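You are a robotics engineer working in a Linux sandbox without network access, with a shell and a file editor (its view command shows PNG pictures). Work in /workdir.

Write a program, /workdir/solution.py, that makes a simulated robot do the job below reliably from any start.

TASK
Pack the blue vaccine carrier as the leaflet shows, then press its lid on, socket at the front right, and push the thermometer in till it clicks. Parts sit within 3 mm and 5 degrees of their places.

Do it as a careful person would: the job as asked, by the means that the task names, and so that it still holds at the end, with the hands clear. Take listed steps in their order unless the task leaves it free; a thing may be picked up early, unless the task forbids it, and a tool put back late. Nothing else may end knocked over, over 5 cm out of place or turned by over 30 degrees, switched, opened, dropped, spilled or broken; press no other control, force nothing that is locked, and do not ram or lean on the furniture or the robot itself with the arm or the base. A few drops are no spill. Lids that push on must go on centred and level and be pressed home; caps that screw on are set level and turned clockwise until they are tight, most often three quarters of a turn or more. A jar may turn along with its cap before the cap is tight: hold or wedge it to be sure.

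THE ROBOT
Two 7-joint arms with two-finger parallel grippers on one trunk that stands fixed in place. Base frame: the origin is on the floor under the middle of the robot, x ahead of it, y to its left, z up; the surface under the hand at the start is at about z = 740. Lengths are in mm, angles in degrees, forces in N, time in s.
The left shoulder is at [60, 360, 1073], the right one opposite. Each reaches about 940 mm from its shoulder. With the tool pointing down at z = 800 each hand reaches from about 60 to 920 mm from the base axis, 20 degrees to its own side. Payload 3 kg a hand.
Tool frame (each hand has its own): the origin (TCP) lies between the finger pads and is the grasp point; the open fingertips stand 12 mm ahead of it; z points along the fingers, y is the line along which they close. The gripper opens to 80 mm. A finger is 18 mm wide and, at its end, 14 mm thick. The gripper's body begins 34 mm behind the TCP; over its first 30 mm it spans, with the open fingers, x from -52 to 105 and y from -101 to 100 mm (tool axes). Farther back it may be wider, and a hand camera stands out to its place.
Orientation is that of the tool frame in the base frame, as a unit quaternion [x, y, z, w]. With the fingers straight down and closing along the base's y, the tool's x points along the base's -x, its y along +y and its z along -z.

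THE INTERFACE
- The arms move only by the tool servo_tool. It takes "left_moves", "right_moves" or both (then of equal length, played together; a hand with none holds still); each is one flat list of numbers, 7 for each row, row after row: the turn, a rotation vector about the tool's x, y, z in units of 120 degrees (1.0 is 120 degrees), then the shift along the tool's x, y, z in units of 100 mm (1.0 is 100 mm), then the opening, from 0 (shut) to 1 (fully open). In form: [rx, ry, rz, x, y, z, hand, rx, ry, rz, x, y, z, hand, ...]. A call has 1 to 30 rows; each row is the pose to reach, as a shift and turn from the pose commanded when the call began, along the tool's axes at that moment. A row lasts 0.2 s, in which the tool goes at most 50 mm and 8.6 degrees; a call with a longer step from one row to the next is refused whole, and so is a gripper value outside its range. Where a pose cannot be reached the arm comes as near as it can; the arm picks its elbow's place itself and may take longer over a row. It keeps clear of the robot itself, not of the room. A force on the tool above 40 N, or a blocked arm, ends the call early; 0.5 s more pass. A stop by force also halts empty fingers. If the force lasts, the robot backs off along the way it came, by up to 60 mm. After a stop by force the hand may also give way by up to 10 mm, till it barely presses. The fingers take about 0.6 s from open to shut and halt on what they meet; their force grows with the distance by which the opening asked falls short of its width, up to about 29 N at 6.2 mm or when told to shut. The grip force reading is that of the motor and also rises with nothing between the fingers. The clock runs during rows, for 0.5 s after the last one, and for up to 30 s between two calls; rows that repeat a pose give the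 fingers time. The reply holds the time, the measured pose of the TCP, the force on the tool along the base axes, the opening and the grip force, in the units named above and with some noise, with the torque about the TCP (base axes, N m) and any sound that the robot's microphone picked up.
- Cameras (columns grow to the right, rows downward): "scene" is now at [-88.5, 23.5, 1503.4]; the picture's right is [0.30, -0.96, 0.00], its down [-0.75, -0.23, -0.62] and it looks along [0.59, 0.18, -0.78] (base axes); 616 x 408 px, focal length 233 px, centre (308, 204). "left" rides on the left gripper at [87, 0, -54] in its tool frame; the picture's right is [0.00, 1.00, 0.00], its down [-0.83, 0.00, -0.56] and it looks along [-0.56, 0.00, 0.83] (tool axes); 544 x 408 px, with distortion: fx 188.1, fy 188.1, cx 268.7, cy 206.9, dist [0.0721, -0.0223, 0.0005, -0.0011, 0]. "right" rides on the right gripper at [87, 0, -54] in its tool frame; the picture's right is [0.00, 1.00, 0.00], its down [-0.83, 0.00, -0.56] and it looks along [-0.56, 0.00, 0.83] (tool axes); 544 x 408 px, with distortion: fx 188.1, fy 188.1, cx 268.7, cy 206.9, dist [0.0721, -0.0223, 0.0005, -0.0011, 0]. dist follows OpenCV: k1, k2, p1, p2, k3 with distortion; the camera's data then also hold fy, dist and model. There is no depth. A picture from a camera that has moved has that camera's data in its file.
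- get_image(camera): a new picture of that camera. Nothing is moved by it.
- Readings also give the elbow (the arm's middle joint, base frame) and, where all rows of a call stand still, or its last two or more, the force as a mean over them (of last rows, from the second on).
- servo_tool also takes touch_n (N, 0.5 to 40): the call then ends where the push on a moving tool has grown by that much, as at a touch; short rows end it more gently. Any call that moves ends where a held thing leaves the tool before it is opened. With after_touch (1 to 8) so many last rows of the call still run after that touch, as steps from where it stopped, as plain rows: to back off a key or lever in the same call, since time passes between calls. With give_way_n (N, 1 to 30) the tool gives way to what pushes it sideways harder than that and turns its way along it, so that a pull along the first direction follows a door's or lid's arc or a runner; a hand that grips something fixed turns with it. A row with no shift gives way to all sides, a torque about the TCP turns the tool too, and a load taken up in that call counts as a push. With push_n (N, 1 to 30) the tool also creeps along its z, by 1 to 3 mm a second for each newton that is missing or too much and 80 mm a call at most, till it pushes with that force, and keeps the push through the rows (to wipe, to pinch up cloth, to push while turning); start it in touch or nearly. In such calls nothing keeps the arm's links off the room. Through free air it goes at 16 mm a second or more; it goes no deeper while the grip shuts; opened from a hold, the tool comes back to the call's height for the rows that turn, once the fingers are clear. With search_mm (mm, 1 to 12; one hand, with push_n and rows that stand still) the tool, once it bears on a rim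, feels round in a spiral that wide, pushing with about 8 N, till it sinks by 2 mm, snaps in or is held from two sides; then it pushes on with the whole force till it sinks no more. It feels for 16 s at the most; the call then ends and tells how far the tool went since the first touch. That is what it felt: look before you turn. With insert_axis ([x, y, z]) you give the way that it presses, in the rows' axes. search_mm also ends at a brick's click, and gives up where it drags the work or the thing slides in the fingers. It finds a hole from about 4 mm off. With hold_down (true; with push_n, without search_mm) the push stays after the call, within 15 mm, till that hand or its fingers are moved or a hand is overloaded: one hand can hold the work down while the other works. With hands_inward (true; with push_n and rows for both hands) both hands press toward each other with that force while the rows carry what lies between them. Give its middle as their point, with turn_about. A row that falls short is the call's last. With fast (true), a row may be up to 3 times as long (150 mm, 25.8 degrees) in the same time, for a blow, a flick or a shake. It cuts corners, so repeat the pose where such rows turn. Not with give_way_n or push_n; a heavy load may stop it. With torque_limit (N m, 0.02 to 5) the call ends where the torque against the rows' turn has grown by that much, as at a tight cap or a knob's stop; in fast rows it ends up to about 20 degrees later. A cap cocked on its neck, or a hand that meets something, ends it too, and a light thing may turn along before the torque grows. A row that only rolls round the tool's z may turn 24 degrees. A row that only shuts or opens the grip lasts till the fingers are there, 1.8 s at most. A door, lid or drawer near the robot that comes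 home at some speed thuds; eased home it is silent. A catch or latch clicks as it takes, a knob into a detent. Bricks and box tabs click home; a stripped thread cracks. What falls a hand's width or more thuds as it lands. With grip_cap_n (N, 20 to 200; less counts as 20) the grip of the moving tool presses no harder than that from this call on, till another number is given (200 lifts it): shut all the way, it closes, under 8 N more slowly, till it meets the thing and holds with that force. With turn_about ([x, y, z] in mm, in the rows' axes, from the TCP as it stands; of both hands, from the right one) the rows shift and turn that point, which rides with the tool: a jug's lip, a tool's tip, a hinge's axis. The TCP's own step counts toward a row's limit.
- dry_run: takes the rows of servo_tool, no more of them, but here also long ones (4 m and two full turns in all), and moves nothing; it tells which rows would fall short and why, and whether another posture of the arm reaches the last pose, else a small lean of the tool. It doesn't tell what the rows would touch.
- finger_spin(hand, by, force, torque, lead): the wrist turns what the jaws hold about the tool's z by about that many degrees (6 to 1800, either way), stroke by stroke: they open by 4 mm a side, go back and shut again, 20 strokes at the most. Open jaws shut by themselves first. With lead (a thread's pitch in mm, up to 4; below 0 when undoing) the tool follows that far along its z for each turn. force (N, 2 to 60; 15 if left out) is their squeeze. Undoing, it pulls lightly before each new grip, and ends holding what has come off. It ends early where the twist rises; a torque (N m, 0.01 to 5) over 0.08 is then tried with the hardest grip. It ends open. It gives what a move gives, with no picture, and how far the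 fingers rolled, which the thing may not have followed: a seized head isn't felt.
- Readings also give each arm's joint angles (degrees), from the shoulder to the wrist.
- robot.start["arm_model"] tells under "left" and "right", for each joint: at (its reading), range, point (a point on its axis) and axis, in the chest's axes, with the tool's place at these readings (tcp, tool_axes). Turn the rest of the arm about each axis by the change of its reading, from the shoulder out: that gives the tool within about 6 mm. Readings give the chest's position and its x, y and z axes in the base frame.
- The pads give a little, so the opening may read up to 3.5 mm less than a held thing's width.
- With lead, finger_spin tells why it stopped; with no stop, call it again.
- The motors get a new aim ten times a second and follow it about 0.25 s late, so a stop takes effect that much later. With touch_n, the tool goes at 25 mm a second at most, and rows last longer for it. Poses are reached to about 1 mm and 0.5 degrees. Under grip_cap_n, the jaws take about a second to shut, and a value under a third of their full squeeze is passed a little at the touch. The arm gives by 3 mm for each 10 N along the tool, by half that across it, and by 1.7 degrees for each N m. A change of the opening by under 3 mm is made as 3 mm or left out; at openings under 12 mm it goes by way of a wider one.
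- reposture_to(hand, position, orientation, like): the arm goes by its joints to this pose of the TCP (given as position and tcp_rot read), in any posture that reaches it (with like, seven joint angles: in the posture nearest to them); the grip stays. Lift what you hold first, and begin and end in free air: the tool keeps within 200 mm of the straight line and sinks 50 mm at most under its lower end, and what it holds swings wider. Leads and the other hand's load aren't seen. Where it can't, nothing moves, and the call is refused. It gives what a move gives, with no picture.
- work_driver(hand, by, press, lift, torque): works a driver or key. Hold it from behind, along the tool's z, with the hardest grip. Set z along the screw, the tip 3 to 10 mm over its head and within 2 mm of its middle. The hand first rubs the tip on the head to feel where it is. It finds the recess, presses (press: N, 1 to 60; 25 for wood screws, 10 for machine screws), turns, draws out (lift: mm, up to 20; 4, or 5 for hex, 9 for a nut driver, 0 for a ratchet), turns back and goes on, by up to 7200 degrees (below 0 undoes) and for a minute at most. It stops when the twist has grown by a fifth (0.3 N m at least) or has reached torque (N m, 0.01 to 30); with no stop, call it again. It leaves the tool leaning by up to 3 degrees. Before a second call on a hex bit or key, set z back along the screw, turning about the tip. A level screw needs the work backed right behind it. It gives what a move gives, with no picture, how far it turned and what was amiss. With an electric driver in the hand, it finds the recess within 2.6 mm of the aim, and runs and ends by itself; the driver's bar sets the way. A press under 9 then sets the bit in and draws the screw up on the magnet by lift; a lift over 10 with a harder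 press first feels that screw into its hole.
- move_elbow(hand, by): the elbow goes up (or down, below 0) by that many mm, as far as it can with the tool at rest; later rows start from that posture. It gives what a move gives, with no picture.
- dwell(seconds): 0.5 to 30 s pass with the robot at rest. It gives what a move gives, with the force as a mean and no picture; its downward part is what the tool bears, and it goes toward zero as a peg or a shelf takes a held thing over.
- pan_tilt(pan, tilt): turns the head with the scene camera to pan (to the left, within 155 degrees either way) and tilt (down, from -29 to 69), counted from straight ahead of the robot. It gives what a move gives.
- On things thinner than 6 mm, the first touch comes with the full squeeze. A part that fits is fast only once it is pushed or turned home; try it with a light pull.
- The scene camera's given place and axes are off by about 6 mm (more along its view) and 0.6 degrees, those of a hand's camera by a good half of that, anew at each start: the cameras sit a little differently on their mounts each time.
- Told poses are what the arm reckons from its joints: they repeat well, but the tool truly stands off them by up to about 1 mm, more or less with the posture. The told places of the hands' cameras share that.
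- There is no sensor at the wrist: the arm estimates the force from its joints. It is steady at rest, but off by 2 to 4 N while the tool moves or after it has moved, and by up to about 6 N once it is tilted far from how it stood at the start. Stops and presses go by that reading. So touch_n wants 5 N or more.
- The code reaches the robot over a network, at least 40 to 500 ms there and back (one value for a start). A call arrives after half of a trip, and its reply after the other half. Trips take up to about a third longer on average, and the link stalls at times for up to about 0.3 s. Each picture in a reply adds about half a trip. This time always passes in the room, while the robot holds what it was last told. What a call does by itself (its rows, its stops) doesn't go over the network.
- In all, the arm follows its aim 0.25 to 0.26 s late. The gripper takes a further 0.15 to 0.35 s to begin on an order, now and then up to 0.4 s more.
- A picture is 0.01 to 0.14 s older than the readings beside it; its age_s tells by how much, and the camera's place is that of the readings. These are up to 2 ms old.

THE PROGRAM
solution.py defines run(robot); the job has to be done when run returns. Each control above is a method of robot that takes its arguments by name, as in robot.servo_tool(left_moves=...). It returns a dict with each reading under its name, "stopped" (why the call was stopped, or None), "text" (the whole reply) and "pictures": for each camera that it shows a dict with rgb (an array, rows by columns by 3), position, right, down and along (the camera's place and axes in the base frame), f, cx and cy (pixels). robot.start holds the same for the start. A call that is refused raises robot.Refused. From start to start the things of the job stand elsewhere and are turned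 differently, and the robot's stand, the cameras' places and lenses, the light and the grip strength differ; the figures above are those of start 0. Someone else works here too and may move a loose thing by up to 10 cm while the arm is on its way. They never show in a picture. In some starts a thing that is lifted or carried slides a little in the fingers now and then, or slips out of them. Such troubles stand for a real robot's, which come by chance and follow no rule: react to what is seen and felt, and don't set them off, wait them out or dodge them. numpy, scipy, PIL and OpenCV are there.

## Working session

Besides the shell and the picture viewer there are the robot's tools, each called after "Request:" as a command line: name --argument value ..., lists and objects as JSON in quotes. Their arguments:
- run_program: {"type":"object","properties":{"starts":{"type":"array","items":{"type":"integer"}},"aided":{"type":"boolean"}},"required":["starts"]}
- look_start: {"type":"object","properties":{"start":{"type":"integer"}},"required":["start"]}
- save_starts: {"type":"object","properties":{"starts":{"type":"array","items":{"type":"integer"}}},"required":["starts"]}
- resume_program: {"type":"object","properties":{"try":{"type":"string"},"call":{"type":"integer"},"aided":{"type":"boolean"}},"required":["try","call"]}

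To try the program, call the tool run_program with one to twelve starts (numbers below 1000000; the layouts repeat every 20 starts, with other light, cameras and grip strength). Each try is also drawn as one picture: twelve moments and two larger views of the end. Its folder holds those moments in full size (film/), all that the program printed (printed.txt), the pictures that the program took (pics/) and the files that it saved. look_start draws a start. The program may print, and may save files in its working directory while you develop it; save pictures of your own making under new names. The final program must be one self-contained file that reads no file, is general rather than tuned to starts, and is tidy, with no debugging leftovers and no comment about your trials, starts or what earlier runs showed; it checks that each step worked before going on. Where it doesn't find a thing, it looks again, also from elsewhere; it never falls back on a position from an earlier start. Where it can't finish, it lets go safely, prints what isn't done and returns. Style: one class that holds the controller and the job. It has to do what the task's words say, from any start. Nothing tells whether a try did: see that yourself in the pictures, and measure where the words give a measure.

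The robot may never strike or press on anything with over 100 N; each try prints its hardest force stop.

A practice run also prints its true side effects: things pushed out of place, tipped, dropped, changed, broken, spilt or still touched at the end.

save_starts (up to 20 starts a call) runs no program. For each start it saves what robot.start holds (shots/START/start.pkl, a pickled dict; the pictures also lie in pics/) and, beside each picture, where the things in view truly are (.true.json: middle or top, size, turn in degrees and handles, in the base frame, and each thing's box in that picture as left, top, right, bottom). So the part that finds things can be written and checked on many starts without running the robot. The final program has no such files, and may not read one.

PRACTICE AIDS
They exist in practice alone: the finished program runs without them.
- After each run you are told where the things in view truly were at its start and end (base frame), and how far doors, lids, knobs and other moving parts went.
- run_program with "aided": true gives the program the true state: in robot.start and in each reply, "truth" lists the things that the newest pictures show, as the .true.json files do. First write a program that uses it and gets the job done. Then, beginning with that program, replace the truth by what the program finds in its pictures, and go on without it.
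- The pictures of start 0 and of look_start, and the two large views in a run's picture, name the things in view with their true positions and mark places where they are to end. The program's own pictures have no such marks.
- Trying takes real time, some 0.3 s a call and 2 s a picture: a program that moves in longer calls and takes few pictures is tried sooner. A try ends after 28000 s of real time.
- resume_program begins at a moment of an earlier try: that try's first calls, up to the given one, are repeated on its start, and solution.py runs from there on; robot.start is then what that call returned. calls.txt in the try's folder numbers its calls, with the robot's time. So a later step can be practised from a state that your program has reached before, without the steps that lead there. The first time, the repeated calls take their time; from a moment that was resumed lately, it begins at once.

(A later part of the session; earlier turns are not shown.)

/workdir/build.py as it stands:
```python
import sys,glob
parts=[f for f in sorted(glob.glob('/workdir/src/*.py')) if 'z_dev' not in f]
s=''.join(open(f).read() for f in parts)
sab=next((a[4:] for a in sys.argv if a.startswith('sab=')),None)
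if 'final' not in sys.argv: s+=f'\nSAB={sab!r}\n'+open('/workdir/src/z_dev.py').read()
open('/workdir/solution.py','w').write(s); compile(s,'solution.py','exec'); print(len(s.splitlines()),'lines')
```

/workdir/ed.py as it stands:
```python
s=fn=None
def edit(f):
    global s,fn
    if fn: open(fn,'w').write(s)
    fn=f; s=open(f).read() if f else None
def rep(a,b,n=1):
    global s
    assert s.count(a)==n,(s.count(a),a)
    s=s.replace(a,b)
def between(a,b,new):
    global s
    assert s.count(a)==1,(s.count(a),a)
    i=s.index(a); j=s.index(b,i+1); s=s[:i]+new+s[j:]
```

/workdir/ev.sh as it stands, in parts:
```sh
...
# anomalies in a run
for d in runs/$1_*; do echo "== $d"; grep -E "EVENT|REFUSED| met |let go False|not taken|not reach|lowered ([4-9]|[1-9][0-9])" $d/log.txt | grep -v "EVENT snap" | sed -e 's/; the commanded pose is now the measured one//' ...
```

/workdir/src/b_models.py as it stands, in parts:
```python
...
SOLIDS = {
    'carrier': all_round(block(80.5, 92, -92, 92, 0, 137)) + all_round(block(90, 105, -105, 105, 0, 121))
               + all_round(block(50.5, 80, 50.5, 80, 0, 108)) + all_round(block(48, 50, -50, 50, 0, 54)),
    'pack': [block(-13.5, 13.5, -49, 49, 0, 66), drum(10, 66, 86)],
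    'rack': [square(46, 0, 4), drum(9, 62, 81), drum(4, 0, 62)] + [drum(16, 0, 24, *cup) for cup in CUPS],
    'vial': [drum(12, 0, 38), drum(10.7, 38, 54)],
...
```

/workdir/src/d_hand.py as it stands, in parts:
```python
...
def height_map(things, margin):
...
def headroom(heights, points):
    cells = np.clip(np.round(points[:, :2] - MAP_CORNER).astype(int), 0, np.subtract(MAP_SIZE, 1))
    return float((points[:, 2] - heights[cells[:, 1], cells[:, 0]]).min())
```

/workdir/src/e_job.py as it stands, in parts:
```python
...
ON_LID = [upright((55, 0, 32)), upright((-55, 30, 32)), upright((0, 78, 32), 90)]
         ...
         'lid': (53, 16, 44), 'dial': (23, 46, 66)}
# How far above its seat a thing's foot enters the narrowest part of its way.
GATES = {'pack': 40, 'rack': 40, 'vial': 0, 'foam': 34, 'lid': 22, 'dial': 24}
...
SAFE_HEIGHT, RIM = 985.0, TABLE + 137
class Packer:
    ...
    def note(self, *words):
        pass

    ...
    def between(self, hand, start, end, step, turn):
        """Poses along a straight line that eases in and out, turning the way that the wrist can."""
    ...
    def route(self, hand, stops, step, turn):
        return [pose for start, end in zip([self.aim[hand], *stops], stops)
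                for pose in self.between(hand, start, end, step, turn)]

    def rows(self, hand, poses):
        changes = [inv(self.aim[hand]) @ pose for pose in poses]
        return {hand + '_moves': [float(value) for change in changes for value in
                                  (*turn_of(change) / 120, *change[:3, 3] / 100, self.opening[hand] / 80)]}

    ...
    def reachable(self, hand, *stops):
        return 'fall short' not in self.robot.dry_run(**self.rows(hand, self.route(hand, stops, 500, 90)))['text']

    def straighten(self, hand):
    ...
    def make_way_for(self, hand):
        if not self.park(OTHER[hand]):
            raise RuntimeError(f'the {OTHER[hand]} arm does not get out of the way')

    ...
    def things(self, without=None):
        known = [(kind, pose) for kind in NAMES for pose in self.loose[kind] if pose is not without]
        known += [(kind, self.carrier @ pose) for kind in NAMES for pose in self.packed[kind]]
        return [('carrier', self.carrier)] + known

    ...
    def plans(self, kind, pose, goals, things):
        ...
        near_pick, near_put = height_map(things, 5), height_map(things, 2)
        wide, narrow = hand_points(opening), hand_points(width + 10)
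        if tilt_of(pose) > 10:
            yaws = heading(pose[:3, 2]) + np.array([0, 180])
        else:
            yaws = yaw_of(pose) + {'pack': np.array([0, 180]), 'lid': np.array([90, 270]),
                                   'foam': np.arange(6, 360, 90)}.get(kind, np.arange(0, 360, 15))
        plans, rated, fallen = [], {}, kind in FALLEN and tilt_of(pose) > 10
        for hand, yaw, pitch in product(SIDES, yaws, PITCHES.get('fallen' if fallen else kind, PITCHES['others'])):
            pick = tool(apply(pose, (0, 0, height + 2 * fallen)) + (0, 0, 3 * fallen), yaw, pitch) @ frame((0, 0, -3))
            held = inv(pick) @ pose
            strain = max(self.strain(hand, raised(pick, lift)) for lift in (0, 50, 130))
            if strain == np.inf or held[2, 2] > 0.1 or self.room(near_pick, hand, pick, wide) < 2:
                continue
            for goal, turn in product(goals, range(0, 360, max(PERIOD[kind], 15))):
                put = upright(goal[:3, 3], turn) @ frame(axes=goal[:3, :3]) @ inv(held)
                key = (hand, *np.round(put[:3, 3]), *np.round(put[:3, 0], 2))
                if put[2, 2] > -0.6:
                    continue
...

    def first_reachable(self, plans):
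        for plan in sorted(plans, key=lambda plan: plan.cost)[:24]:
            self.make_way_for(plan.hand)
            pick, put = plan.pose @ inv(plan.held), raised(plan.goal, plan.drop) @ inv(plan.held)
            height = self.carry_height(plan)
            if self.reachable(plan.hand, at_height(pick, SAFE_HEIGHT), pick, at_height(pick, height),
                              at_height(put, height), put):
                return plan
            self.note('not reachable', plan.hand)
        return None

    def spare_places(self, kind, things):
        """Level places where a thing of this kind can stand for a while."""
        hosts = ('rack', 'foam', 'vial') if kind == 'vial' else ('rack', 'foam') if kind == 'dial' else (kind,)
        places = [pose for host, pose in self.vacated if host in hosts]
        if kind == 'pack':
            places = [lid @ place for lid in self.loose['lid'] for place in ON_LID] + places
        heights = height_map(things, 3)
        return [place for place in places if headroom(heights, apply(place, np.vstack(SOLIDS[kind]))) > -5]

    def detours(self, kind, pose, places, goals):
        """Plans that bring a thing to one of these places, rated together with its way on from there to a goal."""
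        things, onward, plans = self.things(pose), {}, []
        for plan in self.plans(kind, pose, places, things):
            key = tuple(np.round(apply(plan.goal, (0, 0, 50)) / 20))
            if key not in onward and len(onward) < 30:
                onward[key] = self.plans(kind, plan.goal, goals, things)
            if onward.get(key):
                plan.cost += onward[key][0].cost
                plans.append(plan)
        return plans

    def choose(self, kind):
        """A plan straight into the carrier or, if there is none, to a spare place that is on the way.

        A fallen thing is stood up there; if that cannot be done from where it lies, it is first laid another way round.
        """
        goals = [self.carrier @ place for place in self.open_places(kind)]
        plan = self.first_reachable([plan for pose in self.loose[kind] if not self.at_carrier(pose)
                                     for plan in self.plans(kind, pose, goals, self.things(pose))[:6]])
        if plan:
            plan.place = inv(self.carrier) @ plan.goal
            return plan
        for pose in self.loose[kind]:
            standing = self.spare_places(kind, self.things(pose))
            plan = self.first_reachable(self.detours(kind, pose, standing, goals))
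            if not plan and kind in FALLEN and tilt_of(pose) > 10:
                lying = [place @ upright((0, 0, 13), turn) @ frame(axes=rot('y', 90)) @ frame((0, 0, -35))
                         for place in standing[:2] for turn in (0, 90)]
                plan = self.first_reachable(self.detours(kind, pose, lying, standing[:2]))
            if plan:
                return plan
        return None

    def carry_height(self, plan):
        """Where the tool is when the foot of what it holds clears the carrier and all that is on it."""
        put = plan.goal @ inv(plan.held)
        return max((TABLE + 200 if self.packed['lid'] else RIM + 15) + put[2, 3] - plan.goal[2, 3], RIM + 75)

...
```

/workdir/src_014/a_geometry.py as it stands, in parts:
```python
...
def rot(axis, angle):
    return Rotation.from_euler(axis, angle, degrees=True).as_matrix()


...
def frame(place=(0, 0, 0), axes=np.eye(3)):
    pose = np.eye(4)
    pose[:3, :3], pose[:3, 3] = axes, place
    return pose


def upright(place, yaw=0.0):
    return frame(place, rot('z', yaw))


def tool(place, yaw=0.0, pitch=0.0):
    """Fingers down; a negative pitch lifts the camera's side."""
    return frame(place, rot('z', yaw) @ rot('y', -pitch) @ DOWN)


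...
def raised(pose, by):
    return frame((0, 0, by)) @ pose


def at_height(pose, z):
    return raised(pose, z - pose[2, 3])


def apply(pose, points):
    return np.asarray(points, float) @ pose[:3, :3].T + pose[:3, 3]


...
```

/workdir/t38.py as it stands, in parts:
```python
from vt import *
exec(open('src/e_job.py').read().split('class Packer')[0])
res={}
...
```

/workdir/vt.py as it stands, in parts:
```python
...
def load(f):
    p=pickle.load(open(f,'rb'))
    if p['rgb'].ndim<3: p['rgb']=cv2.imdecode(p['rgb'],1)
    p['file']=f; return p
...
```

```bash
cd /workdir && for s in 42 45 48; do echo "== $s"; sed -n '/TIPPED/,$p' runs/015_start$s/log.txt | grep -vE "settle|follow|cups|RELEASE|check" | sed -e 's/; the commanded pose is now the measured one//' -e 's/stopped in row/row/' | cut -c1-150 | head -$([ $s = 42 ] && echo 42 || echo 26); done
```

```text
== 42
[133] p21 TIPPED -1
[133] p21 let go False TIPPED: the held thing left the tool
[144] p23 search vial [(([ 451., -189.]), 0, 0.56), (([ 515., -190.]), 0, 0.55)]
[154] p25 there? vial 0.03 err[23.1 17.5 29.3] yaw 0.0 tilt 36/83
[154] p25 there? vial 0.04 err[22.8 11.4 49.1] yaw 0.0 tilt 36/83
[154] p25 search vial [(([ 515., -190.]), 0, 0.58), (([ 451., -189.]), 0, 0.58), (([ 440., -146.]), 82, 0.49)]
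[163] p25 plan vial right 5.39 21.5 True [ 450.6 -189.   745.1]
[173] p26 above vial 0.56 err[-0.4  0.2  1. ] yaw 0.0 tilt 0/0
[177] p27 close vial 0.55 err[1.1 0.1 0. ] yaw 0.0 tilt 0/0 [ 1.4  0.8 -0.9]
[180] p27 gripped 19.9
[188] p28 held vial 0.66 err[ 1.5  0.9 -0.2] yaw 0.0 tilt 1/1 [-0.4  0.4 -0.2] [-0.2 -0.2  0. ]
[198] p29 held vial 0.57 err[1.7 1.1 0.5] yaw 0.0 tilt 0/0 [-0.2  0.1 -0.1] [-0.1 -0.2 -0. ]
[198] p29 let go True None
[204] p30 plan vial right 6.0 21.5 True [ 586.8 -222.6  744.5]
[210] p31 above vial 0.66 err[0.5 0.2 0.3] yaw 0.0 tilt 0/0
[214] p32 close vial 0.57 err[1.4 0.3 0. ] yaw 0.0 tilt 0/0 [ 1.3  0.4 -0.5]
[216] p32 gripped 19.9
[225] p33 held vial 0.52 err[ 1.   0.6 -0.4] yaw 0.0 tilt 1/1 [-0.3  0.4 -0.2] [-0.2 -0.2 -0. ]
[232] p34 held vial 0.61 err[1.3 0.3 0.4] yaw 0.0 tilt 1/1 [-0.2  0.2 -0.2] [-0.1 -0.2 -0. ]
[232] p34 let go True None
[238] p35 plan vial right 6.14 21.5 True [ 514.8 -189.9  744. ]
[244] p36 above vial 0.7 err[ 0.1  1.  -0.1] yaw 0.0 tilt 0/0
[248] p37 close vial 0.59 err[0.1 1.3 0. ] yaw 0.0 tilt 0/0 [-0.3  1.3 -0.7]
[251] p37 gripped 19.9
   [254] EVENT None row 8 (right hand): the held thing left the tool [515.8, -189.0, 826.9]
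[259] p37 TIPPED -1
[259] p37 let go False TIPPED: the held thing left the tool
[272] p39 search vial []
[282] p41 there? vial 0.02 err[ 51.5 -52.8  31.7] yaw 0.0 tilt 35/90
[282] p41 there? vial 0.01 err[ 47.2 -53.8  49.7] yaw 0.0 tilt 34/90
[282] p41 search vial [(([ 441., -146.]), 83, 0.6), (([ 459., -145.]), 90, 0.45)]
[302] p41 plan vial left 13.45 0 False [ 440.8 -145.9  756.8]
[310] p42 above vial 0.71 err[-0.5  0.6  0.6] yaw 0.0 tilt 83/83
[314] p43 close vial 0.58 err[-0.6  0.3 -1.5] yaw 0.0 tilt 83/83 [-0.3  0.1 -0.8]
[316] p43 gripped 19.6
[324] p44 held vial 0.51 err[-1.7 -0.1  0.1] yaw 0.0 tilt 1/1 [0.2 0.4 0.3] [-0.2 -0.1  0. ]
[335] p44 lowered 0.13 None
[335] p44 let go True None
[348] p46 search vial [(([ 419., -138.]), 0, 0.62)]
[356] p48 there? vial 0.0 err[-1.3 -0.7  0. ] yaw 0.0 tilt 0/0
[356] p48 there? vial 0.3 err[-0.5  0.1 11.3] yaw 0.0 tilt 1/0
[356] p48 search vial [(([ 419., -138.]), 0, 0.7), (([ 459., -144.]), 86, 0.58)]
== 45
[135] p22 TIPPED 1
[135] p22 let go False TIPPED: the held thing left the tool
[146] p24 search vial [(([ 527., -249.]), 0, 0.81), (([ 546., -295.]), 0, 0.72)]
[156] p26 there? vial 0.05 err[-40.4   8.9  30.2] yaw 0.0 tilt 37/90
[156] p26 there? vial 0.12 err[-32.1   8.2  55. ] yaw 0.0 tilt 36/90
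[156] p26 search vial [(([ 527., -250.]), 0, 0.79), (([ 546., -295.]), 0, 0.69), (([ 599., -349.]), 88, 0.53)]
[163] p26 plan vial right 5.38 21.5 True [ 545.9 -295.1  743.4]
[171] p27 above vial 0.63 err[ 1.4  0.6 -0.7] yaw 0.0 tilt 0/0
[175] p28 close vial 0.59 err[1.8 0.9 0. ] yaw 0.0 tilt 0/0 [0.9 0.7 0.3]
[177] p28 gripped 19.8
[185] p29 held vial 0.53 err[0.6 0.4 0.2] yaw 0.0 tilt 0/0 [0.2 0.1 0.1] [-0.1 -0.1 -0. ]
[193] p30 held vial 0.62 err[0.5 0.9 0.3] yaw 0.0 tilt 1/0 [-0.1 -0.   0. ] [-0.  -0.2  0. ]
[195] p30 let go True None
[201] p31 plan vial right 5.38 21.5 True [ 527.4 -249.4  743.9]
[206] p32 above vial 0.56 err[ 0.9  0.3 -0.2] yaw 0.0 tilt 0/0
[210] p33 close vial 0.67 err[1.4 0.5 0. ] yaw 0.0 tilt 0/0 [ 0.7 -0.1  0.2]
[212] p33 gripped 19.8
[221] p34 held vial 0.52 err[0.7 1.2 0.5] yaw 0.0 tilt 1/0 [-0.3 -0.  -0. ] [ 0.  -0.3 -0. ]
[230] p35 held vial 0.63 err[ 0.5  0.8 -0. ] yaw 0.0 tilt 0/0 [-0.1 -0.  -0. ] [ 0.  -0.1 -0. ]
[231] p35 let go True None
[237] p36 plan vial right 6.13 21.5 True [ 474.4 -241.7  744.5]
[244] p37 above vial 0.68 err[0.7 0.9 0.3] yaw 0.0 tilt 0/0
[248] p38 close vial 0.63 err[0.7 1.8 0. ] yaw 0.0 tilt 0/0 [ 0.3  1.1 -0.7]
[250] p38 gripped 19.8
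[259] p38 TIPPED 1
[259] p38 let go False TIPPED: the held thing left the tool
== 48
[142] p21 TIPPED -1
[142] p21 let go False TIPPED: the held thing left the tool
[151] p23 search vial [(([ 387., -234.]), 0, 0.77), (([ 427., -309.]), 0, 0.68), (([ 478., -353.]), 0, 0.51)]
[154] p25 there? vial 0.08 err[-31.1  -6.6  14.2] yaw 0.0 tilt 34/0
[154] p25 there? vial 0.05 err[-23.7 -23.   39.8] yaw 0.0 tilt 35/0
[154] p25 search vial [(([ 387., -234.]), 0, 0.79), (([ 427., -309.]), 0, 0.73), (([ 395., -328.]), 87, 0.66), (([ 478., -353.]), 0, 0.56)]
[164] p25 plan vial right 5.45 21.5 True [ 478.2 -353.   744.2]
[169] p26 above vial 0.63 err[-1.2  0.4  0.1] yaw 0.0 tilt 0/0
[173] p27 close vial 0.51 err[-0.7  0.5  0. ] yaw 0.0 tilt 0/0 [ 0.5 -0.1  0.3]
[175] p27 gripped 20.0
[184] p28 held vial 0.56 err[-0.  -0.1 -0.5] yaw 0.0 tilt 0/0 [-0.4 -0.1 -0.2] [ 0.  -0.2  0. ]
[196] p29 held vial 0.67 err[-0.3 -0.7 -0.5] yaw 0.0 tilt 1/0 [-0.2 -0.   0.1] [ 0.  -0.3 -0. ]
[196] p29 let go True None
[203] p30 plan vial right 5.45 21.5 True [ 426.8 -308.9  743.1]
[209] p31 above vial 0.58 err[-0.2 -0.2 -1. ] yaw 0.0 tilt 0/0
[213] p32 close vial 0.66 err[-0.4 -0.3  0. ] yaw 0.0 tilt 0/0 [-0.7  0.2  0. ]
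[216] p32 gripped 20.0
[224] p33 held vial 0.65 err[-0.1  0.5  0.2] yaw 0.0 tilt 1/0 [-0.3  0.1 -0.1] [-0.1 -0.2 -0. ]
[235] p34 held vial 0.67 err[-0.2 -0.4  0. ] yaw 0.0 tilt 1/0 [-0.2  0.  -0. ] [ 0.  -0.2  0. ]
[240] p34 let go True None
[246] p35 plan vial right 6.21 21.5 True [ 387.4 -233.6  743. ]
[253] p36 above vial 0.71 err[-0.9  0.5 -1.1] yaw 0.0 tilt 0/0
[258] p37 close vial 0.66 err[-0.9  0.2  0. ] yaw 0.0 tilt 0/0 [-0.2  0.1  0.8]
[260] p37 gripped 19.8
[269] p37 TIPPED 1
[269] p37 let go False TIPPED: the held thing left the tool
```

```bash
cd /workdir && for s in 45 48; do echo "== $s"; tac runs/015_start$s/log.txt | sed '/TIPPED [-1]/q' | tac | grep -vE "settle|follow|cups|RELEASE|check|there" | sed -e 's/; the commanded pose is now the measured one//' -e 's/stopped in row/row/' | cut -c1-150 | head -28; done; echo; sed -n '/p48 search/,$p' runs/015_start42/log.txt | grep -vE "settle|follow|cups|RELEASE|check|there" | cut -c1-130 | head -24
```

```text
== 45
[259] p38 TIPPED 1
[259] p38 let go False TIPPED: the held thing left the tool
[272] p40 search vial []
[281] p42 search vial [(([ 479., -256.]), 88, 0.55)]
[281] p42 plan vial right 5.4 0 False [ 479.5 -256.5  755. ]
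[297] p43 above vial 0.65 err[0.4 1.3 0. ] yaw 0.0 tilt 88/90
[301] p44 close vial 0.59 err[ 0.5  1.4 -0.2] yaw 0.0 tilt 88/90 [-0.3  0.5 -0.6]
[303] p44 gripped 20.0
[310] p45 held vial 0.39 err[0.5 1.8 0.1] yaw 0.0 tilt 90/91 [-0.4  0.1  0.2] [-0.  -0.2  0. ]
[323] p45 lowered -0.27 None
[323] p45 let go True None
[336] p47 search vial []
[346] p49 search vial [(([ 598., -349.]), 89, 0.58), (([ 511., -297.]), 87, 0.56)]
[346] p49 plan vial right 9.87 0 False [ 510.8 -297.   756.5]
[353] p50 above vial 0.5 err[2.  1.8 3. ] yaw 0.0 tilt 84/90
[357] p51 close vial 0.56 err[1.6 1.9 1.8] yaw 0.0 tilt 85/90 [-1.   0.2 -1.5]
[360] p51 gripped 19.8
   [363] EVENT None row 11 (right hand): the held thing left the tool [496.8, -239.4, 862.1]
[363] p51 let go False row 11 (right hand): the held thing left the tool
[376] p53 search vial []
[386] p55 search vial [(([ 501., -289.]), 88, 0.64), (([ 598., -349.]), 88, 0.57)]
[386] p55 not reachable right
[386] p55 not reachable right
[386] p55 not reachable right
[386] p55 not reachable right
[386] p55 not reachable right
[386] p55 not reachable right
[386] p55 not reachable right
== 48
[269] p37 TIPPED 1
[269] p37 let go False TIPPED: the held thing left the tool
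[282] p39 search vial []
[292] p41 search vial [(([ 394., -329.]), 84, 0.57), (([ 390., -250.]), 89, 0.56)]
[313] p41 not reachable left
[313] p41 not reachable left
[313] p41 not reachable left
[313] p41 not reachable left
[313] p41 not reachable left
[313] p41 not reachable left
[313] p41 not reachable left
[313] p41 not reachable left
[313] p41 not reachable left
[313] p41 not reachable left
[313] p41 not reachable left
[313] p41 not reachable left
[313] p41 not reachable left
[313] p41 not reachable left
[313] p41 not reachable left
[313] p41 not reachable left
[313] p41 not reachable left
[313] p41 not reachable left
[313] p41 not reachable left
[313] p41 not reachable left
[313] p41 not reachable left
[313] p41 not reachable left
[313] p41 not reachable left
[313] p41 not reachable left

[356] p48 search vial [(([ 419., -138.]), 0, 0.7), (([ 459., -144.]), 86, 0.58)]
[378] p48 plan vial right 6.13 21.5 True [ 419.2 -137.8  744.8]
[383] p49 above vial 0.68 err[0.5 0.4 0.7] yaw 0.0 tilt 0/0
[387] p50 close vial 0.63 err[0.5 1.4 0. ] yaw 0.0 tilt 0/0 [-1.1  1.5 -0.4]
[390] p50 gripped 19.9
[398] p51 held vial 0.76 err[-0.5  1.8 -0.5] yaw 0.0 tilt 0/1 [ 0.   0.6 -0.1] [-0.3 -0.1 -0. ]
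[406] p52 held vial 0.71 err[-0.3  2.2 -0.2] yaw 0.0 tilt 1/1 [-0.3  0.1 -0.1] [-0.1 -0.3 -0. ]
[406] p52 let go True None
[412] p53 plan vial right 4.88 0 False [ 459.1 -144.2  757. ]
[420] p54 above vial 0.51 err[-0.3 -0.5  2.3] yaw 0.0 tilt 86/90
[425] p55 close vial 0.47 err[0.1 0.1 0.4] yaw 0.0 tilt 87/90 [ 0.2  1.4 -2.9]
[428] p55 gripped 19.9
[437] p56 held vial 0.0 err[ 0.5 -0.  -0.3] yaw 0.0 tilt 90/93 [0. 0. 0.] [ 0. -0.  0.]
[450] p56 lowered 1.18 None
[450] p56 let go True None
[460] p58 search vial []
[469] p60 search vial [(([ 394., -129.]), 101, 0.59)]
[469] p60 plan vial right 11.12 0 False [ 393.6 -129.2  765. ]
[482] p61 above vial 0.63 err[0.8 0.1 0.3] yaw 0.0 tilt 98/104
[486] p62 close vial 0.58 err[0.6 0.2 0.6] yaw 0.0 tilt 98/104 [0.3 0.3 0. ]
[488] p62 gripped 19.6
[498] p63 held vial 0.4 err[-0.3 -0.3  0.1] yaw 0.0 tilt 1/6 [-0.3  0.5 -0.3] [-0.3  0.1  0. ]
[508] p63 lowered 1.78 None
[508] p63 let go True None
```

```bash
cd /workdir && python3 - <<'E'
import pickle,numpy as np
st=pickle.load(open('shots/0/start.pkl','rb'))
for h in ('left','right'):
    m=st['arm_model'][h]
    for i in range(7): print(h,i+1,m['at'][i],m['range'][i],m['point'][i],m['axis'][i])
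    print(m['tcp'],m['tool_axes'])
E
grep -nE "not reachable" runs/015_start48/log.txt | awk '{print $1,$2,$5}' | cut -d: -f2 | uniq -c; sed -n '/\[313\] p41 plan/,$p' runs/015_start48/log.txt | grep -vE "settle|follow|cups|RELEASE|check|there|not reach" | sed -e 's/; the commanded pose is now the measured one//' -e 's/stopped in row/row/' | cut -c1-150 | head -40
```

```text
left 1 13.42 [-164.0, 164.0] [60.0, 360.0, 0.0] [0.0, 0.0, -1.0]
left 2 2.4 [-99.0, 99.0] [60.0, 360.0, 0.0] [0.2321, 0.9727, 0.0]
left 3 7.81 [-164.0, 164.0] [72.9, 356.9, 315.7] [-0.0407, 0.0097, -0.9991]
left 4 120.03 [6.0, 174.0] [149.7, 327.1, 312.3] [0.3621, 0.9321, -0.0057]
left 5 -0.39 [-164.0, 164.0] [492.8, 193.0, 176.2] [-0.7859, 0.3085, 0.5359]
left 6 57.62 [-33.0, 179.0] [492.8, 193.0, 176.2] [0.3655, 0.9308, 0.0001]
left 7 21.4 [-209.0, 119.0] [574.7, 160.8, 69.1] [0.0004, -0.0003, 1.0]
[574.6, 160.9, -30.9] [[-1.0, 0.0006, 0.0004], [0.0006, 1.0, 0.0003], [-0.0004, 0.0003, -1.0]]
right 1 2.83 [-164.0, 164.0] [60.0, -360.0, 0.0] [0.0, 0.0, 1.0]
right 2 -5.65 [-99.0, 99.0] [60.0, -360.0, 0.0] [-0.0493, 0.9988, 0.0]
right 3 2.38 [-164.0, 164.0] [28.9, -361.5, 314.5] [-0.0983, -0.0048, 0.9952]
right 4 118.65 [6.0, 174.0] [110.7, -354.1, 322.6] [-0.0905, 0.9959, -0.0041]
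right 5 0.24 [-164.0, 164.0] [494.9, -319.4, 248.4] [0.9168, 0.0817, -0.3908]
right 6 67.07 [-33.0, 179.0] [494.9, -319.4, 248.4] [-0.0889, 0.996, -0.0003]
right 7 5.17 [-209.0, 119.0] [582.4, -311.7, 141.3] [-0.0012, -0.0004, -1.0]
[582.3, -311.7, 41.3] [[-1.0, 0.0011, 0.0012], [0.0011, 1.0, -0.0004], [-0.0012, -0.0004, -1.0]]
     24 [313] p41 left
[313] p41 plan vial right 7.57 0 False [ 394.4 -328.9  755.4]
[329] p42 above vial 0.61 err[-3.6  0.5  1.9] yaw 0.0 tilt 84/90
[334] p43 close vial 0.38 err[-3.6  0.5  2.1] yaw 0.0 tilt 85/90 [-0.1  0.7 -0.1]
[336] p43 gripped 19.5
[346] p44 held vial 0.36 err[ 0.7 -3.4  1.8] yaw 0.0 tilt 90/95 [0.1 0.1 0.1] [-0.  0. -0.]
[359] p44 lowered 0.02 None
[359] p44 let go True None
   [369] EVENT thud, thud  [371.9, -360.1, 944.8]
[373] p46 search vial []
[383] p48 search vial [(([ 391., -249.]), 88, 0.61)]
[383] p48 plan vial right 5.04 0 False [ 390.9 -248.6  755.3]
[396] p49 above vial 0.71 err[-0.6  0.1  0. ] yaw 0.0 tilt 88/90
[401] p50 close vial 0.62 err[-0.7  0.3 -0.6] yaw 0.0 tilt 89/90 [-0.8  0.3 -0.3]
[403] p50 gripped 20.0
[410] p51 held vial 0.69 err[-0.3  0.4 -0.6] yaw 0.0 tilt 90/91 [0.3 0.7 0.4] [-0.1 -0.2  0. ]
[423] p51 lowered -0.72 None
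[423] p51 let go True None
[437] p53 search vial []
[447] p55 search vial [(([ 386., -364.]), 83, 0.58)]
[447] p55 plan vial right 9.72 0 False [ 385.6 -364.2  756.1]
[456] p56 above vial 0.73 err[-0.3  0.5  3.1] yaw 0.0 tilt 83/90
[460] p57 close vial 0.7 err[-0.3  0.4  1.7] yaw 0.0 tilt 83/90 [-0.6 -0.1 -1.5]
[464] p57 gripped 19.5
[473] p58 held vial 0.59 err[-0.2 -1.8  0.4] yaw 0.0 tilt 1/7 [0.  0.6 0. ] [-0.3  0.   0. ]
[484] p58 met 1.72 row 4 (right hand): the force on the tool changed
[484] p58 let go True row 4 (right hand): the force on the tool changed
[498] p60 search vial [(([ 379., -331.]), 0, 0.6)]
[507] p62 search vial [(([ 379., -331.]), 0, 0.58)]
[507] p62 plan vial right 6.2 21.5 True [ 378.8 -330.7  744.3]
[514] p63 above vial 0.68 err[-0.6 -0.2  0.1] yaw 0.0 tilt 0/0
[519] p64 close vial 0.67 err[-0.8  0.3  0. ] yaw 0.0 tilt 0/0 [-0.   0.3 -0.4]
[521] p64 gripped 20.0
[530] p65 held vial 0.76 err[-0.9  0.6  0.1] yaw 0.0 tilt 0/0 [-0.1  0.1 -0. ] [-0.  -0.1 -0. ]
[538] p66 held vial 0.75 err[-0.4  0.7 -0. ] yaw 0.0 tilt 1/0 [-0.1 -0.1 -0. ] [ 0.  -0.1 -0. ]
[539] p66 let go True None
[554] p69 search vial []
[563] p71 search vial []
[572] p73 search vial []
[589] p75 search vial []
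[598] p77 search vial []
```

```bash
cd /workdir && python3 - <<'E'
from ed import *
edit('src/e_job.py')
between("    def first_reachable(self","    def spare_places(self",'''    def first_reachable(self, plans):
        """The best of the plans whose way the arm can follow, or None."""
        refused = []
        for plan in sorted(plans, key=lambda plan: plan.cost):
            pick, put = plan.pose @ inv(plan.held), raised(plan.goal, plan.drop) @ inv(plan.held)
            if len(refused) > 30 or any(hand == plan.hand and np.allclose(pose, end, atol=0.1)
                                        for hand, pose in refused for end in (pick, put)):
                continue
            self.make_way_for(plan.hand)
            height = self.carry_height(plan)
            way = [at_height(pick, SAFE_HEIGHT), pick, at_height(pick, height), at_height(put, height), put]
            if self.reachable(plan.hand, *way):
                return plan
            refused.append((plan.hand, put if self.reachable(plan.hand, *way[:3]) else pick))
            self.note('not reachable', plan.hand, 'put' if refused[-1][1] is put else 'pick', refused[-1][1][:3, 3], refused[-1][1][:3, 2], self.why)
        return None

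''')
rep('''        return 'fall short' not in self.robot.dry_run(**self.rows(hand, self.route(hand, stops, 500, 90)))['text']
''','''        text = self.robot.dry_run(**self.rows(hand, self.route(hand, stops, 500, 90)))['text']
        if 'fall short' in text: self.why = [text[:260]]
        return 'fall short' not in text
''')
rep("""            pick = tool(apply(pose, (0, 0, height + 2 * fallen)) + (0, 0, 3 * fallen), yaw, pitch) @ frame((0, 0, -3))
""","""            pick = tool(middle, yaw, pitch) @ frame((0, 0, -3))
""")
rep("""        for hand, yaw, pitch in product(""","""        middle = apply(raised(pose, 3), (0, 0, FALLEN_GRIPS[kind])) if fallen else apply(pose, (0, 0, height))
        for hand, yaw, pitch in product(""")
rep("""# How far above its seat a thing's foot""","""FALLEN_GRIPS = {'pack': 83, 'vial': 53}
# How far above its seat a thing's foot""")
between("    def spare_places(self","    def detours(self",'''    def spare_places(self, kind, things, roomy=False):
        """Level places where a thing of this kind can stand for a while or, in the roomy ones, lie."""
        hosts = ['rack', 'foam'] * (kind in ('vial', 'dial')) + [kind] * (kind != 'dial' and not roomy)
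        places = [pose for host, pose in self.vacated if host in hosts]
        places += [lid @ place for lid in self.loose['lid'] for place in ON_LID[:1 if roomy else None] if kind == 'pack']
        heights = height_map(things, 3)
        return [place for place in places if headroom(heights, apply(place, np.vstack(SOLIDS[kind]))) > -5]

''')
rep("""                lying = [place @ upright((0, 0, 13), turn) @ frame(axes=rot('y', 90)) @ frame((0, 0, -35))
                         for place in standing[:2] for turn in (0, 90)]
                plan = self.first_reachable(self.detours(kind, pose, lying, standing[:2]))
""","""                lying = [place @ upright((0, 0, 13), turn) @ frame(axes=rot('y', 90)) @ frame((0, 0, -35))
                         for place in self.spare_places(kind, self.things(pose), roomy=True) for turn in (0, 90)]
                plan = self.first_reachable(self.detours(kind, pose, lying, standing))
""")
edit(None)
E
python3 build.py sab=pack; timeout 300 python3 t44.py pack | tail -1
```

```text
1258 lines
[49, 80]
```

Request:
run_program --starts '[42,41,50]' --aided true

```text
start 42: the program ran to its end; ended at 536 s after 192 calls; force stops 0; side effects: none; picture: runs/016_start42/film.png
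truly, at the start (base frame, mm): insulated carrier middle [588.0, 132.0, 808.0], turned -89.0 degrees; ice pack middle [412.0, 539.0, 787.0], turned -77.0 degrees; ice pack middle [413.0, 387.0, 787.0], turned -94.0 degrees; ice pack middle [503.0, 333.0, 787.0], turned -4.0 degrees; ice pack middle [631.0, 325.0, 787.0], turned -4.0 degrees; vial rack middle [463.0, -55.0, 785.0], turned -90.0 degrees; vaccine vial middle [515.0, -190.0, 771.0], turned -149.0 degrees; vaccine vial middle [587.0, -223.0, 771.0], turned 46.0 degrees; vaccine vial middle [451.0, -189.0, 771.0], turned -7.0 degrees; vaccine vial middle [417.0, -139.0, 771.0], turned 179.0 degrees; foam pad middle [634.0, -78.0, 760.0], turned 89.0 degrees; carrier lid middle [586.0, 477.0, 776.0], turned -94.0 degrees; dial thermometer middle [643.0, -245.0, 760.0], turned -90.0 degrees; ice pack tray middle [538.0, 444.0, 746.0], turned -94.0 degrees; vial tray middle [558.0, -140.0, 750.0], turned -90.0 degrees
truly, at the end (base frame, mm): insulated carrier middle [588.0, 132.0, 808.0], turned -89.0 degrees; ice pack middle [654.0, 132.0, 803.0], turned -89.0 degrees; ice pack middle [395.0, 388.0, 764.0], turned -94.0 degrees; ice pack middle [587.0, 198.0, 803.0], turned 1.0 degrees; ice pack middle [588.0, 67.0, 803.0], turned 1.0 degrees; vial rack middle [463.0, -55.0, 785.0], turned -90.0 degrees; vaccine vial middle [515.0, -190.0, 771.0], turned -149.0 degrees; vaccine vial middle [587.0, -223.0, 771.0], turned 46.0 degrees; vaccine vial middle [451.0, -189.0, 771.0], turned -7.0 degrees; vaccine vial middle [417.0, -139.0, 771.0], turned 179.0 degrees; foam pad middle [634.0, -78.0, 760.0], turned 89.0 degrees; carrier lid middle [586.0, 477.0, 776.0], turned -94.0 degrees; dial thermometer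 middle [643.0, -245.0, 760.0], turned -90.0 degrees; ice pack tray middle [538.0, 444.0, 746.0], turned -94.0 degrees
Stopped, as the ice pack is not to be found or does not go in. Not in place: 1 x ice pack, 1 x vial rack, 4 x vial, 1 x foam pad, 1 x lid, 1 x thermometer.
clock 536.2 pictures 59 cpu 257

start 41: the program ran to its end; ended at 997 s after 328 calls; force stops 0; side effects: none; picture: runs/016_start41/film.png
truly, at the start (base frame, mm): insulated carrier middle [509.0, 146.0, 808.0], turned -92.0 degrees; ice pack middle [334.0, 521.0, 787.0], turned -95.0 degrees; ice pack middle [322.0, 381.0, 787.0], turned -95.0 degrees; ice pack middle [411.0, 326.0, 787.0], turned -5.0 degrees; ice pack middle [539.0, 315.0, 787.0], turned -5.0 degrees; vial rack middle [363.0, -55.0, 785.0], turned -90.0 degrees; vaccine vial middle [328.0, -170.0, 771.0], turned -166.0 degrees; vaccine vial middle [479.0, -239.0, 771.0], turned 62.0 degrees; vaccine vial middle [340.0, -225.0, 771.0], turned 58.0 degrees; vaccine vial middle [602.0, -237.0, 771.0], turned -54.0 degrees; foam pad middle [520.0, -90.0, 760.0], turned -90.0 degrees; carrier lid middle [497.0, 468.0, 776.0], turned -95.0 degrees; dial thermometer middle [543.0, -245.0, 760.0], turned -90.0 degrees; ice pack tray middle [449.0, 436.0, 746.0], turned -95.0 degrees; vial tray middle [458.0, -140.0, 750.0], turned -90.0 degrees; vaccine carrier leaflet middle [829.0, 253.0, 873.0], turned -71.0 degrees
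truly, at the end (base frame, mm): insulated carrier middle [509.0, 146.0, 808.0], turned -92.0 degrees; ice pack middle [352.0, 518.0, 757.0], turned -97.0 degrees; ice pack middle [306.0, 383.0, 764.0], turned -95.0 degrees; ice pack middle [513.0, 211.0, 803.0], turned -1.0 degrees; ice pack middle [508.0, 80.0, 803.0], turned -2.0 degrees; vial rack middle [363.0, -55.0, 785.0], turned -90.0 degrees; vaccine vial middle [328.0, -170.0, 771.0], turned -166.0 degrees; vaccine vial middle [479.0, -239.0, 771.0], turned 62.0 degrees; vaccine vial middle [340.0, -225.0, 771.0], turned 58.0 degrees; vaccine vial middle [602.0, -237.0, 771.0], turned -54.0 degrees; foam pad middle [520.0, -90.0, 760.0], turned -90.0 degrees; carrier lid middle [497.0, 468.0, 776.0], turned -95.0 degrees; dial thermometer middle [543.0, -245.0, 760.0], turned -90.0 degrees; ice pack tray middle [449.0, 436.0, 746.0], turned -95.0 degrees
Stopped, as the ice pack is not to be found or does not go in. Not in place: 2 x ice pack, 1 x vial rack, 4 x vial, 1 x foam pad, 1 x lid, 1 x thermometer.
clock 997.3 pictures 95 cpu 482

start 50: the program ran to its end; ended at 1157 s after 474 calls; force stops 0; side effects: none; picture: runs/016_start50/film.png
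truly, at the start (base frame, mm): insulated carrier middle [601.0, 161.0, 808.0], turned -90.0 degrees; ice pack middle [449.0, 510.0, 787.0], turned -88.0 degrees; ice pack middle [455.0, 370.0, 787.0], turned -88.0 degrees; ice pack middle [551.0, 326.0, 787.0], turned 2.0 degrees; ice pack middle [679.0, 331.0, 787.0], turned 2.0 degrees; vial rack middle [457.0, -54.0, 785.0], turned -84.0 degrees; vaccine vial middle [451.0, -256.0, 771.0], turned -149.0 degrees; vaccine vial middle [554.0, -227.0, 771.0], turned -89.0 degrees; vaccine vial middle [597.0, -219.0, 771.0], turned -4.0 degrees; vaccine vial middle [455.0, -163.0, 771.0], turned 123.0 degrees; foam pad middle [625.0, -108.0, 760.0], turned 8.0 degrees; carrier lid middle [618.0, 478.0, 776.0], turned -88.0 degrees; dial thermometer middle [656.0, -224.0, 760.0], turned -84.0 degrees; vial tray middle [561.0, -129.0, 750.0], turned -84.0 degrees; ice pack tray middle [574.0, 440.0, 746.0], turned -88.0 degrees
truly, at the end (base frame, mm): insulated carrier middle [601.0, 161.0, 808.0], turned -90.0 degrees; ice pack middle [667.0, 161.0, 803.0], turned -90.0 degrees; ice pack middle [450.0, 372.0, 761.0], turned -88.0 degrees; ice pack middle [553.0, 314.0, 763.0], turned 2.0 degrees; ice pack middle [602.0, 226.0, 803.0], turned 0.0 degrees; vial rack middle [457.0, -54.0, 785.0], turned -84.0 degrees; vaccine vial middle [451.0, -256.0, 771.0], turned -149.0 degrees; vaccine vial middle [554.0, -227.0, 771.0], turned -89.0 degrees; vaccine vial middle [597.0, -219.0, 771.0], turned -4.0 degrees; vaccine vial middle [455.0, -163.0, 771.0], turned 123.0 degrees; foam pad middle [625.0, -108.0, 760.0], turned 8.0 degrees; carrier lid middle [623.0, 479.0, 776.0], turned -88.0 degrees; dial thermometer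 middle [656.0, -224.0, 760.0], turned -84.0 degrees; ice pack tray middle [574.0, 440.0, 746.0], turned -88.0 degrees
Stopped, as the ice pack is not to be found or does not go in. Not in place: 2 x ice pack, 1 x vial rack, 4 x vial, 1 x foam pad, 1 x lid, 1 x thermometer.
clock 1157.0 pictures 108 cpu 598
```

```bash
cd /workdir; for s in 42 41 50; do echo "== $s"; sed -n '/TIPPED/,$p' runs/016_start$s/log.txt | grep -E "TIPPED [-1]|search|plan|not |EVENT|above|close|let go" | grep -v "let go True" | sed -e 's/; the commanded pose is now the measured one//' -e 's/stopped in row/row/' | cut -c1-190 | awk '/search|TIPPED|not|EVENT|False/' | head -12; done
```

```text
== 42
[83] p15 TIPPED -1
[83] p15 let go False TIPPED: the held thing left the tool
[94] p17 search pack [(([504., 332.]), 0, 0.73)]
[103] p19 search pack [(([503., 333.]), 0, 0.78), (([437., 385.]), 81, 0.66)]
   [196] EVENT None row 8 (left hand): the held thing left the tool [503.4, 333.6, 892.0]
[196] p25 let go False row 8 (left hand): the held thing left the tool; 
[205] p27 search pack [(([505., 333.]), 0, 0.74), (([631., 324.]), 0, 0.69)]
[215] p29 search pack [(([505., 333.]), 0, 0.8), (([631., 325.]), 0, 0.78), (([438., 386.]), 84, 0.65), (([745., 277.]), 89, 0.31)]
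   [293] EVENT None row 4 (left hand): the held thing left the tool [504.9, 333.2, 853.1]
[299] p35 TIPPED 1
[299] p35 let go False TIPPED: the held thing left the tool
[310] p37 search pack [(([505., 332.]), 0, 0.81)]
== 41
[91] p15 TIPPED 1
[91] p15 let go False TIPPED: the held thing left the tool
[101] p17 search pack []
[110] p19 search pack [(([310., 522.]), 106, 0.47)]
[241] p29 TIPPED -1
[241] p29 let go False TIPPED: the held thing left the tool
[252] p31 search pack []
[262] p33 search pack [(([348., 379.]), 83, 0.71), (([346., 379.]), 63, 0.34), (([676., 263.]), 94, 0.31)]
[302] p33 not reachable right pick [263.6 386.8 773.3] [ 0.8 -0.1 -0.6] ['right hand would fall short: row 3, 4, 5 (row 3: the arm would meet the other arm; short by 135.0 mm and 16.0 degree
[302] p33 not reachable right pick [263.7 386.8 773.5] [ 0.7 -0.1 -0.7] ['right hand would fall short: row 3, 4, 5 (row 3: the arm would meet the other arm; short by 112.0 mm and 13.0 degree
[302] p33 not reachable right pick [263.9 386.8 773.7] [ 0.6 -0.1 -0.8] ['right hand would fall short: row 3, 4, 5 (row 3: the arm would meet the other arm; short by 100.0 mm and 11.0 degree
[302] p33 not reachable right pick [264.1 386.7 773.8] [ 0.6 -0.1 -0.8] ['right hand would fall short: row 3, 4, 5 (row 3: the arm would meet the other arm; short by 79.0 mm and 9.0 degrees;
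== 50
[82] p15 TIPPED -1
[82] p15 let go False TIPPED: the held thing left the tool
[93] p17 search pack [(([551., 326.]), 0, 0.75)]
[102] p19 search pack [(([551., 326.]), 0, 0.78), (([481., 370.]), 82, 0.68)]
[230] p30 TIPPED 1
[230] p30 let go False TIPPED: the held thing left the tool
[240] p32 search pack []
[249] p34 search pack [(([480., 371.]), 80, 0.68), (([551., 358.]), 86, 0.54), (([529., 264.]), 92, 0.32)]
[284] p34 not reachable right pick [396.5 367.3 774. ] [ 0.8  0.  -0.6] ['right hand would fall short: row 3, 4, 5 (row 3: the arm would meet the other arm; short by 29.0 mm and 4.0 degrees;
[284] p34 not reachable right pick [396.6 367.3 774.1] [ 0.7  0.  -0.7] ['right hand would fall short: row 3, 5 (row 3: the arm would meet the other arm; short by 8.0 mm and 1.0 degrees; no 
[284] p34 not reachable right put [451.  369.9 829.8] [ 0.6  0.  -0.8] ['right hand would fall short: row 6, 7, 8, 9 (row 6: the arm is stretched; short by 5.0 mm and 12.0 degrees; another p
[284] p34 not reachable right put [450.8 369.9 829.7] [ 0.7  0.  -0.7] ['right hand would fall short: row 6, 7, 8, 9 (row 6: the arm is stretched; short by 4.0 mm and 12.0 degrees; another p
```

```bash
cd /workdir && sed -n '/p34 not reach/,$p' runs/016_start50/log.txt | grep -v "not reach" | cut -c1-150 | head -24; grep -E "plan|not reach" runs/016_start42/log.txt | cut -c1-200| tail -8; python3 show.py 016_start42 19 016_start41 19 33 016_start50 34
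```

```text
[284] p34 plan pack left 9.11 0 False [480.4 370.6 754.1]
[290] p35 above pack 0.64 err[ 0.5 -0.3 -2.1] yaw 0.6 tilt 80/81
[294] p36 close pack 0.22 err[ 0.6 -0.5 -1.9] yaw 0.4 tilt 80/81 [-0.5 -0.3 -0.6]
[294] p36 not taken None
[305] p38 search pack []
[314] p40 there? pack 0.79 err[-0.1 -0.1 -0.4] yaw 0.5 tilt 81/81
[314] p40 there? pack 0.79 err[-0.2 -0.1  0.1] yaw 0.9 tilt 80/81
[314] p40 search pack [(([481., 371.]), 83, 0.67), (([551., 357.]), 82, 0.39), (([577., 184.]), 104, 0.37), (([479., 371.]), 64, 0.3)]
[350] p40 plan pack left 9.1 0 False [481.1 370.6 756.6]
[356] p41 above pack 0.62 err[-0.9 -0.8 -0. ] yaw 0.2 tilt 80/81
[360] p42 close pack 0.42 err[-0.2 -0.4 -0.9] yaw 0.5 tilt 80/81 [-0.2  0.  -2. ]
[363] p42 gripped 19.2
[370] p43 held pack 0.57 err[ 0.4  0.4 -0.9] yaw -0.6 tilt 91/90 [-0.8  0.7 -0.7] [-0.4 -1.1 -0.4]
[381] p43 lowered 13.54 stopped in row 11 (left hand): the force on the tool changed
[386] p44 held pack 0.26 err[  3.   -0.  -11.4] yaw 0.0 tilt 91/107 [-0.5 -0.4 -2.2] [ 0.1 -0.4  0.2]
[387] p45 held pack 0.25 err[  3.3  -0.6 -11.3] yaw -0.3 tilt 90/107 [-0.  -1.2 -0.2] [-0.1 -0.1  0.9]
[398] p45 lowered 15.73 stopped in row 10 (left hand): the force on the tool changed
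[403] p46 held pack 0.31 err[  2.9   0.7 -11.2] yaw 0.4 tilt 90/107 [ 0.1  1.4 -0.4] [ 0.2 -0.3 -1. ]
[413] p46 lowered 15.78 stopped in row 11 (left hand): the force on the tool changed
[420] p47 held pack 0.18 err[  1.6   0.8 -11.5] yaw 0.6 tilt 80/97 [0. 0. 0.] [ 0. -0. -0.]
[433] p47 lowered -0.14 None
[433] p47 let go True None
[443] p49 search pack []
[453] p51 there? pack 0.79 err[ 0.4  0.2 -0.8] yaw -0.1 tilt 82/81
[62] p13 plan pack left 0.2 0.5 True [412.3 387.3 744. ]
[139] p19 plan pack left 0.32 0.5 True [412.7 539.6 744.3]
[182] p23 plan pack left 0.94 0.5 True [503.3 332.8 744.2]
[215] p29 plan pack left 0.93 0.5 True [631.2 324.6 743.9]
[282] p33 plan pack left 0.94 0.5 True [504.9 332.7 744.1]
[319] p39 plan pack left 0.94 0.5 True [504.8 332.4 743.8]
```

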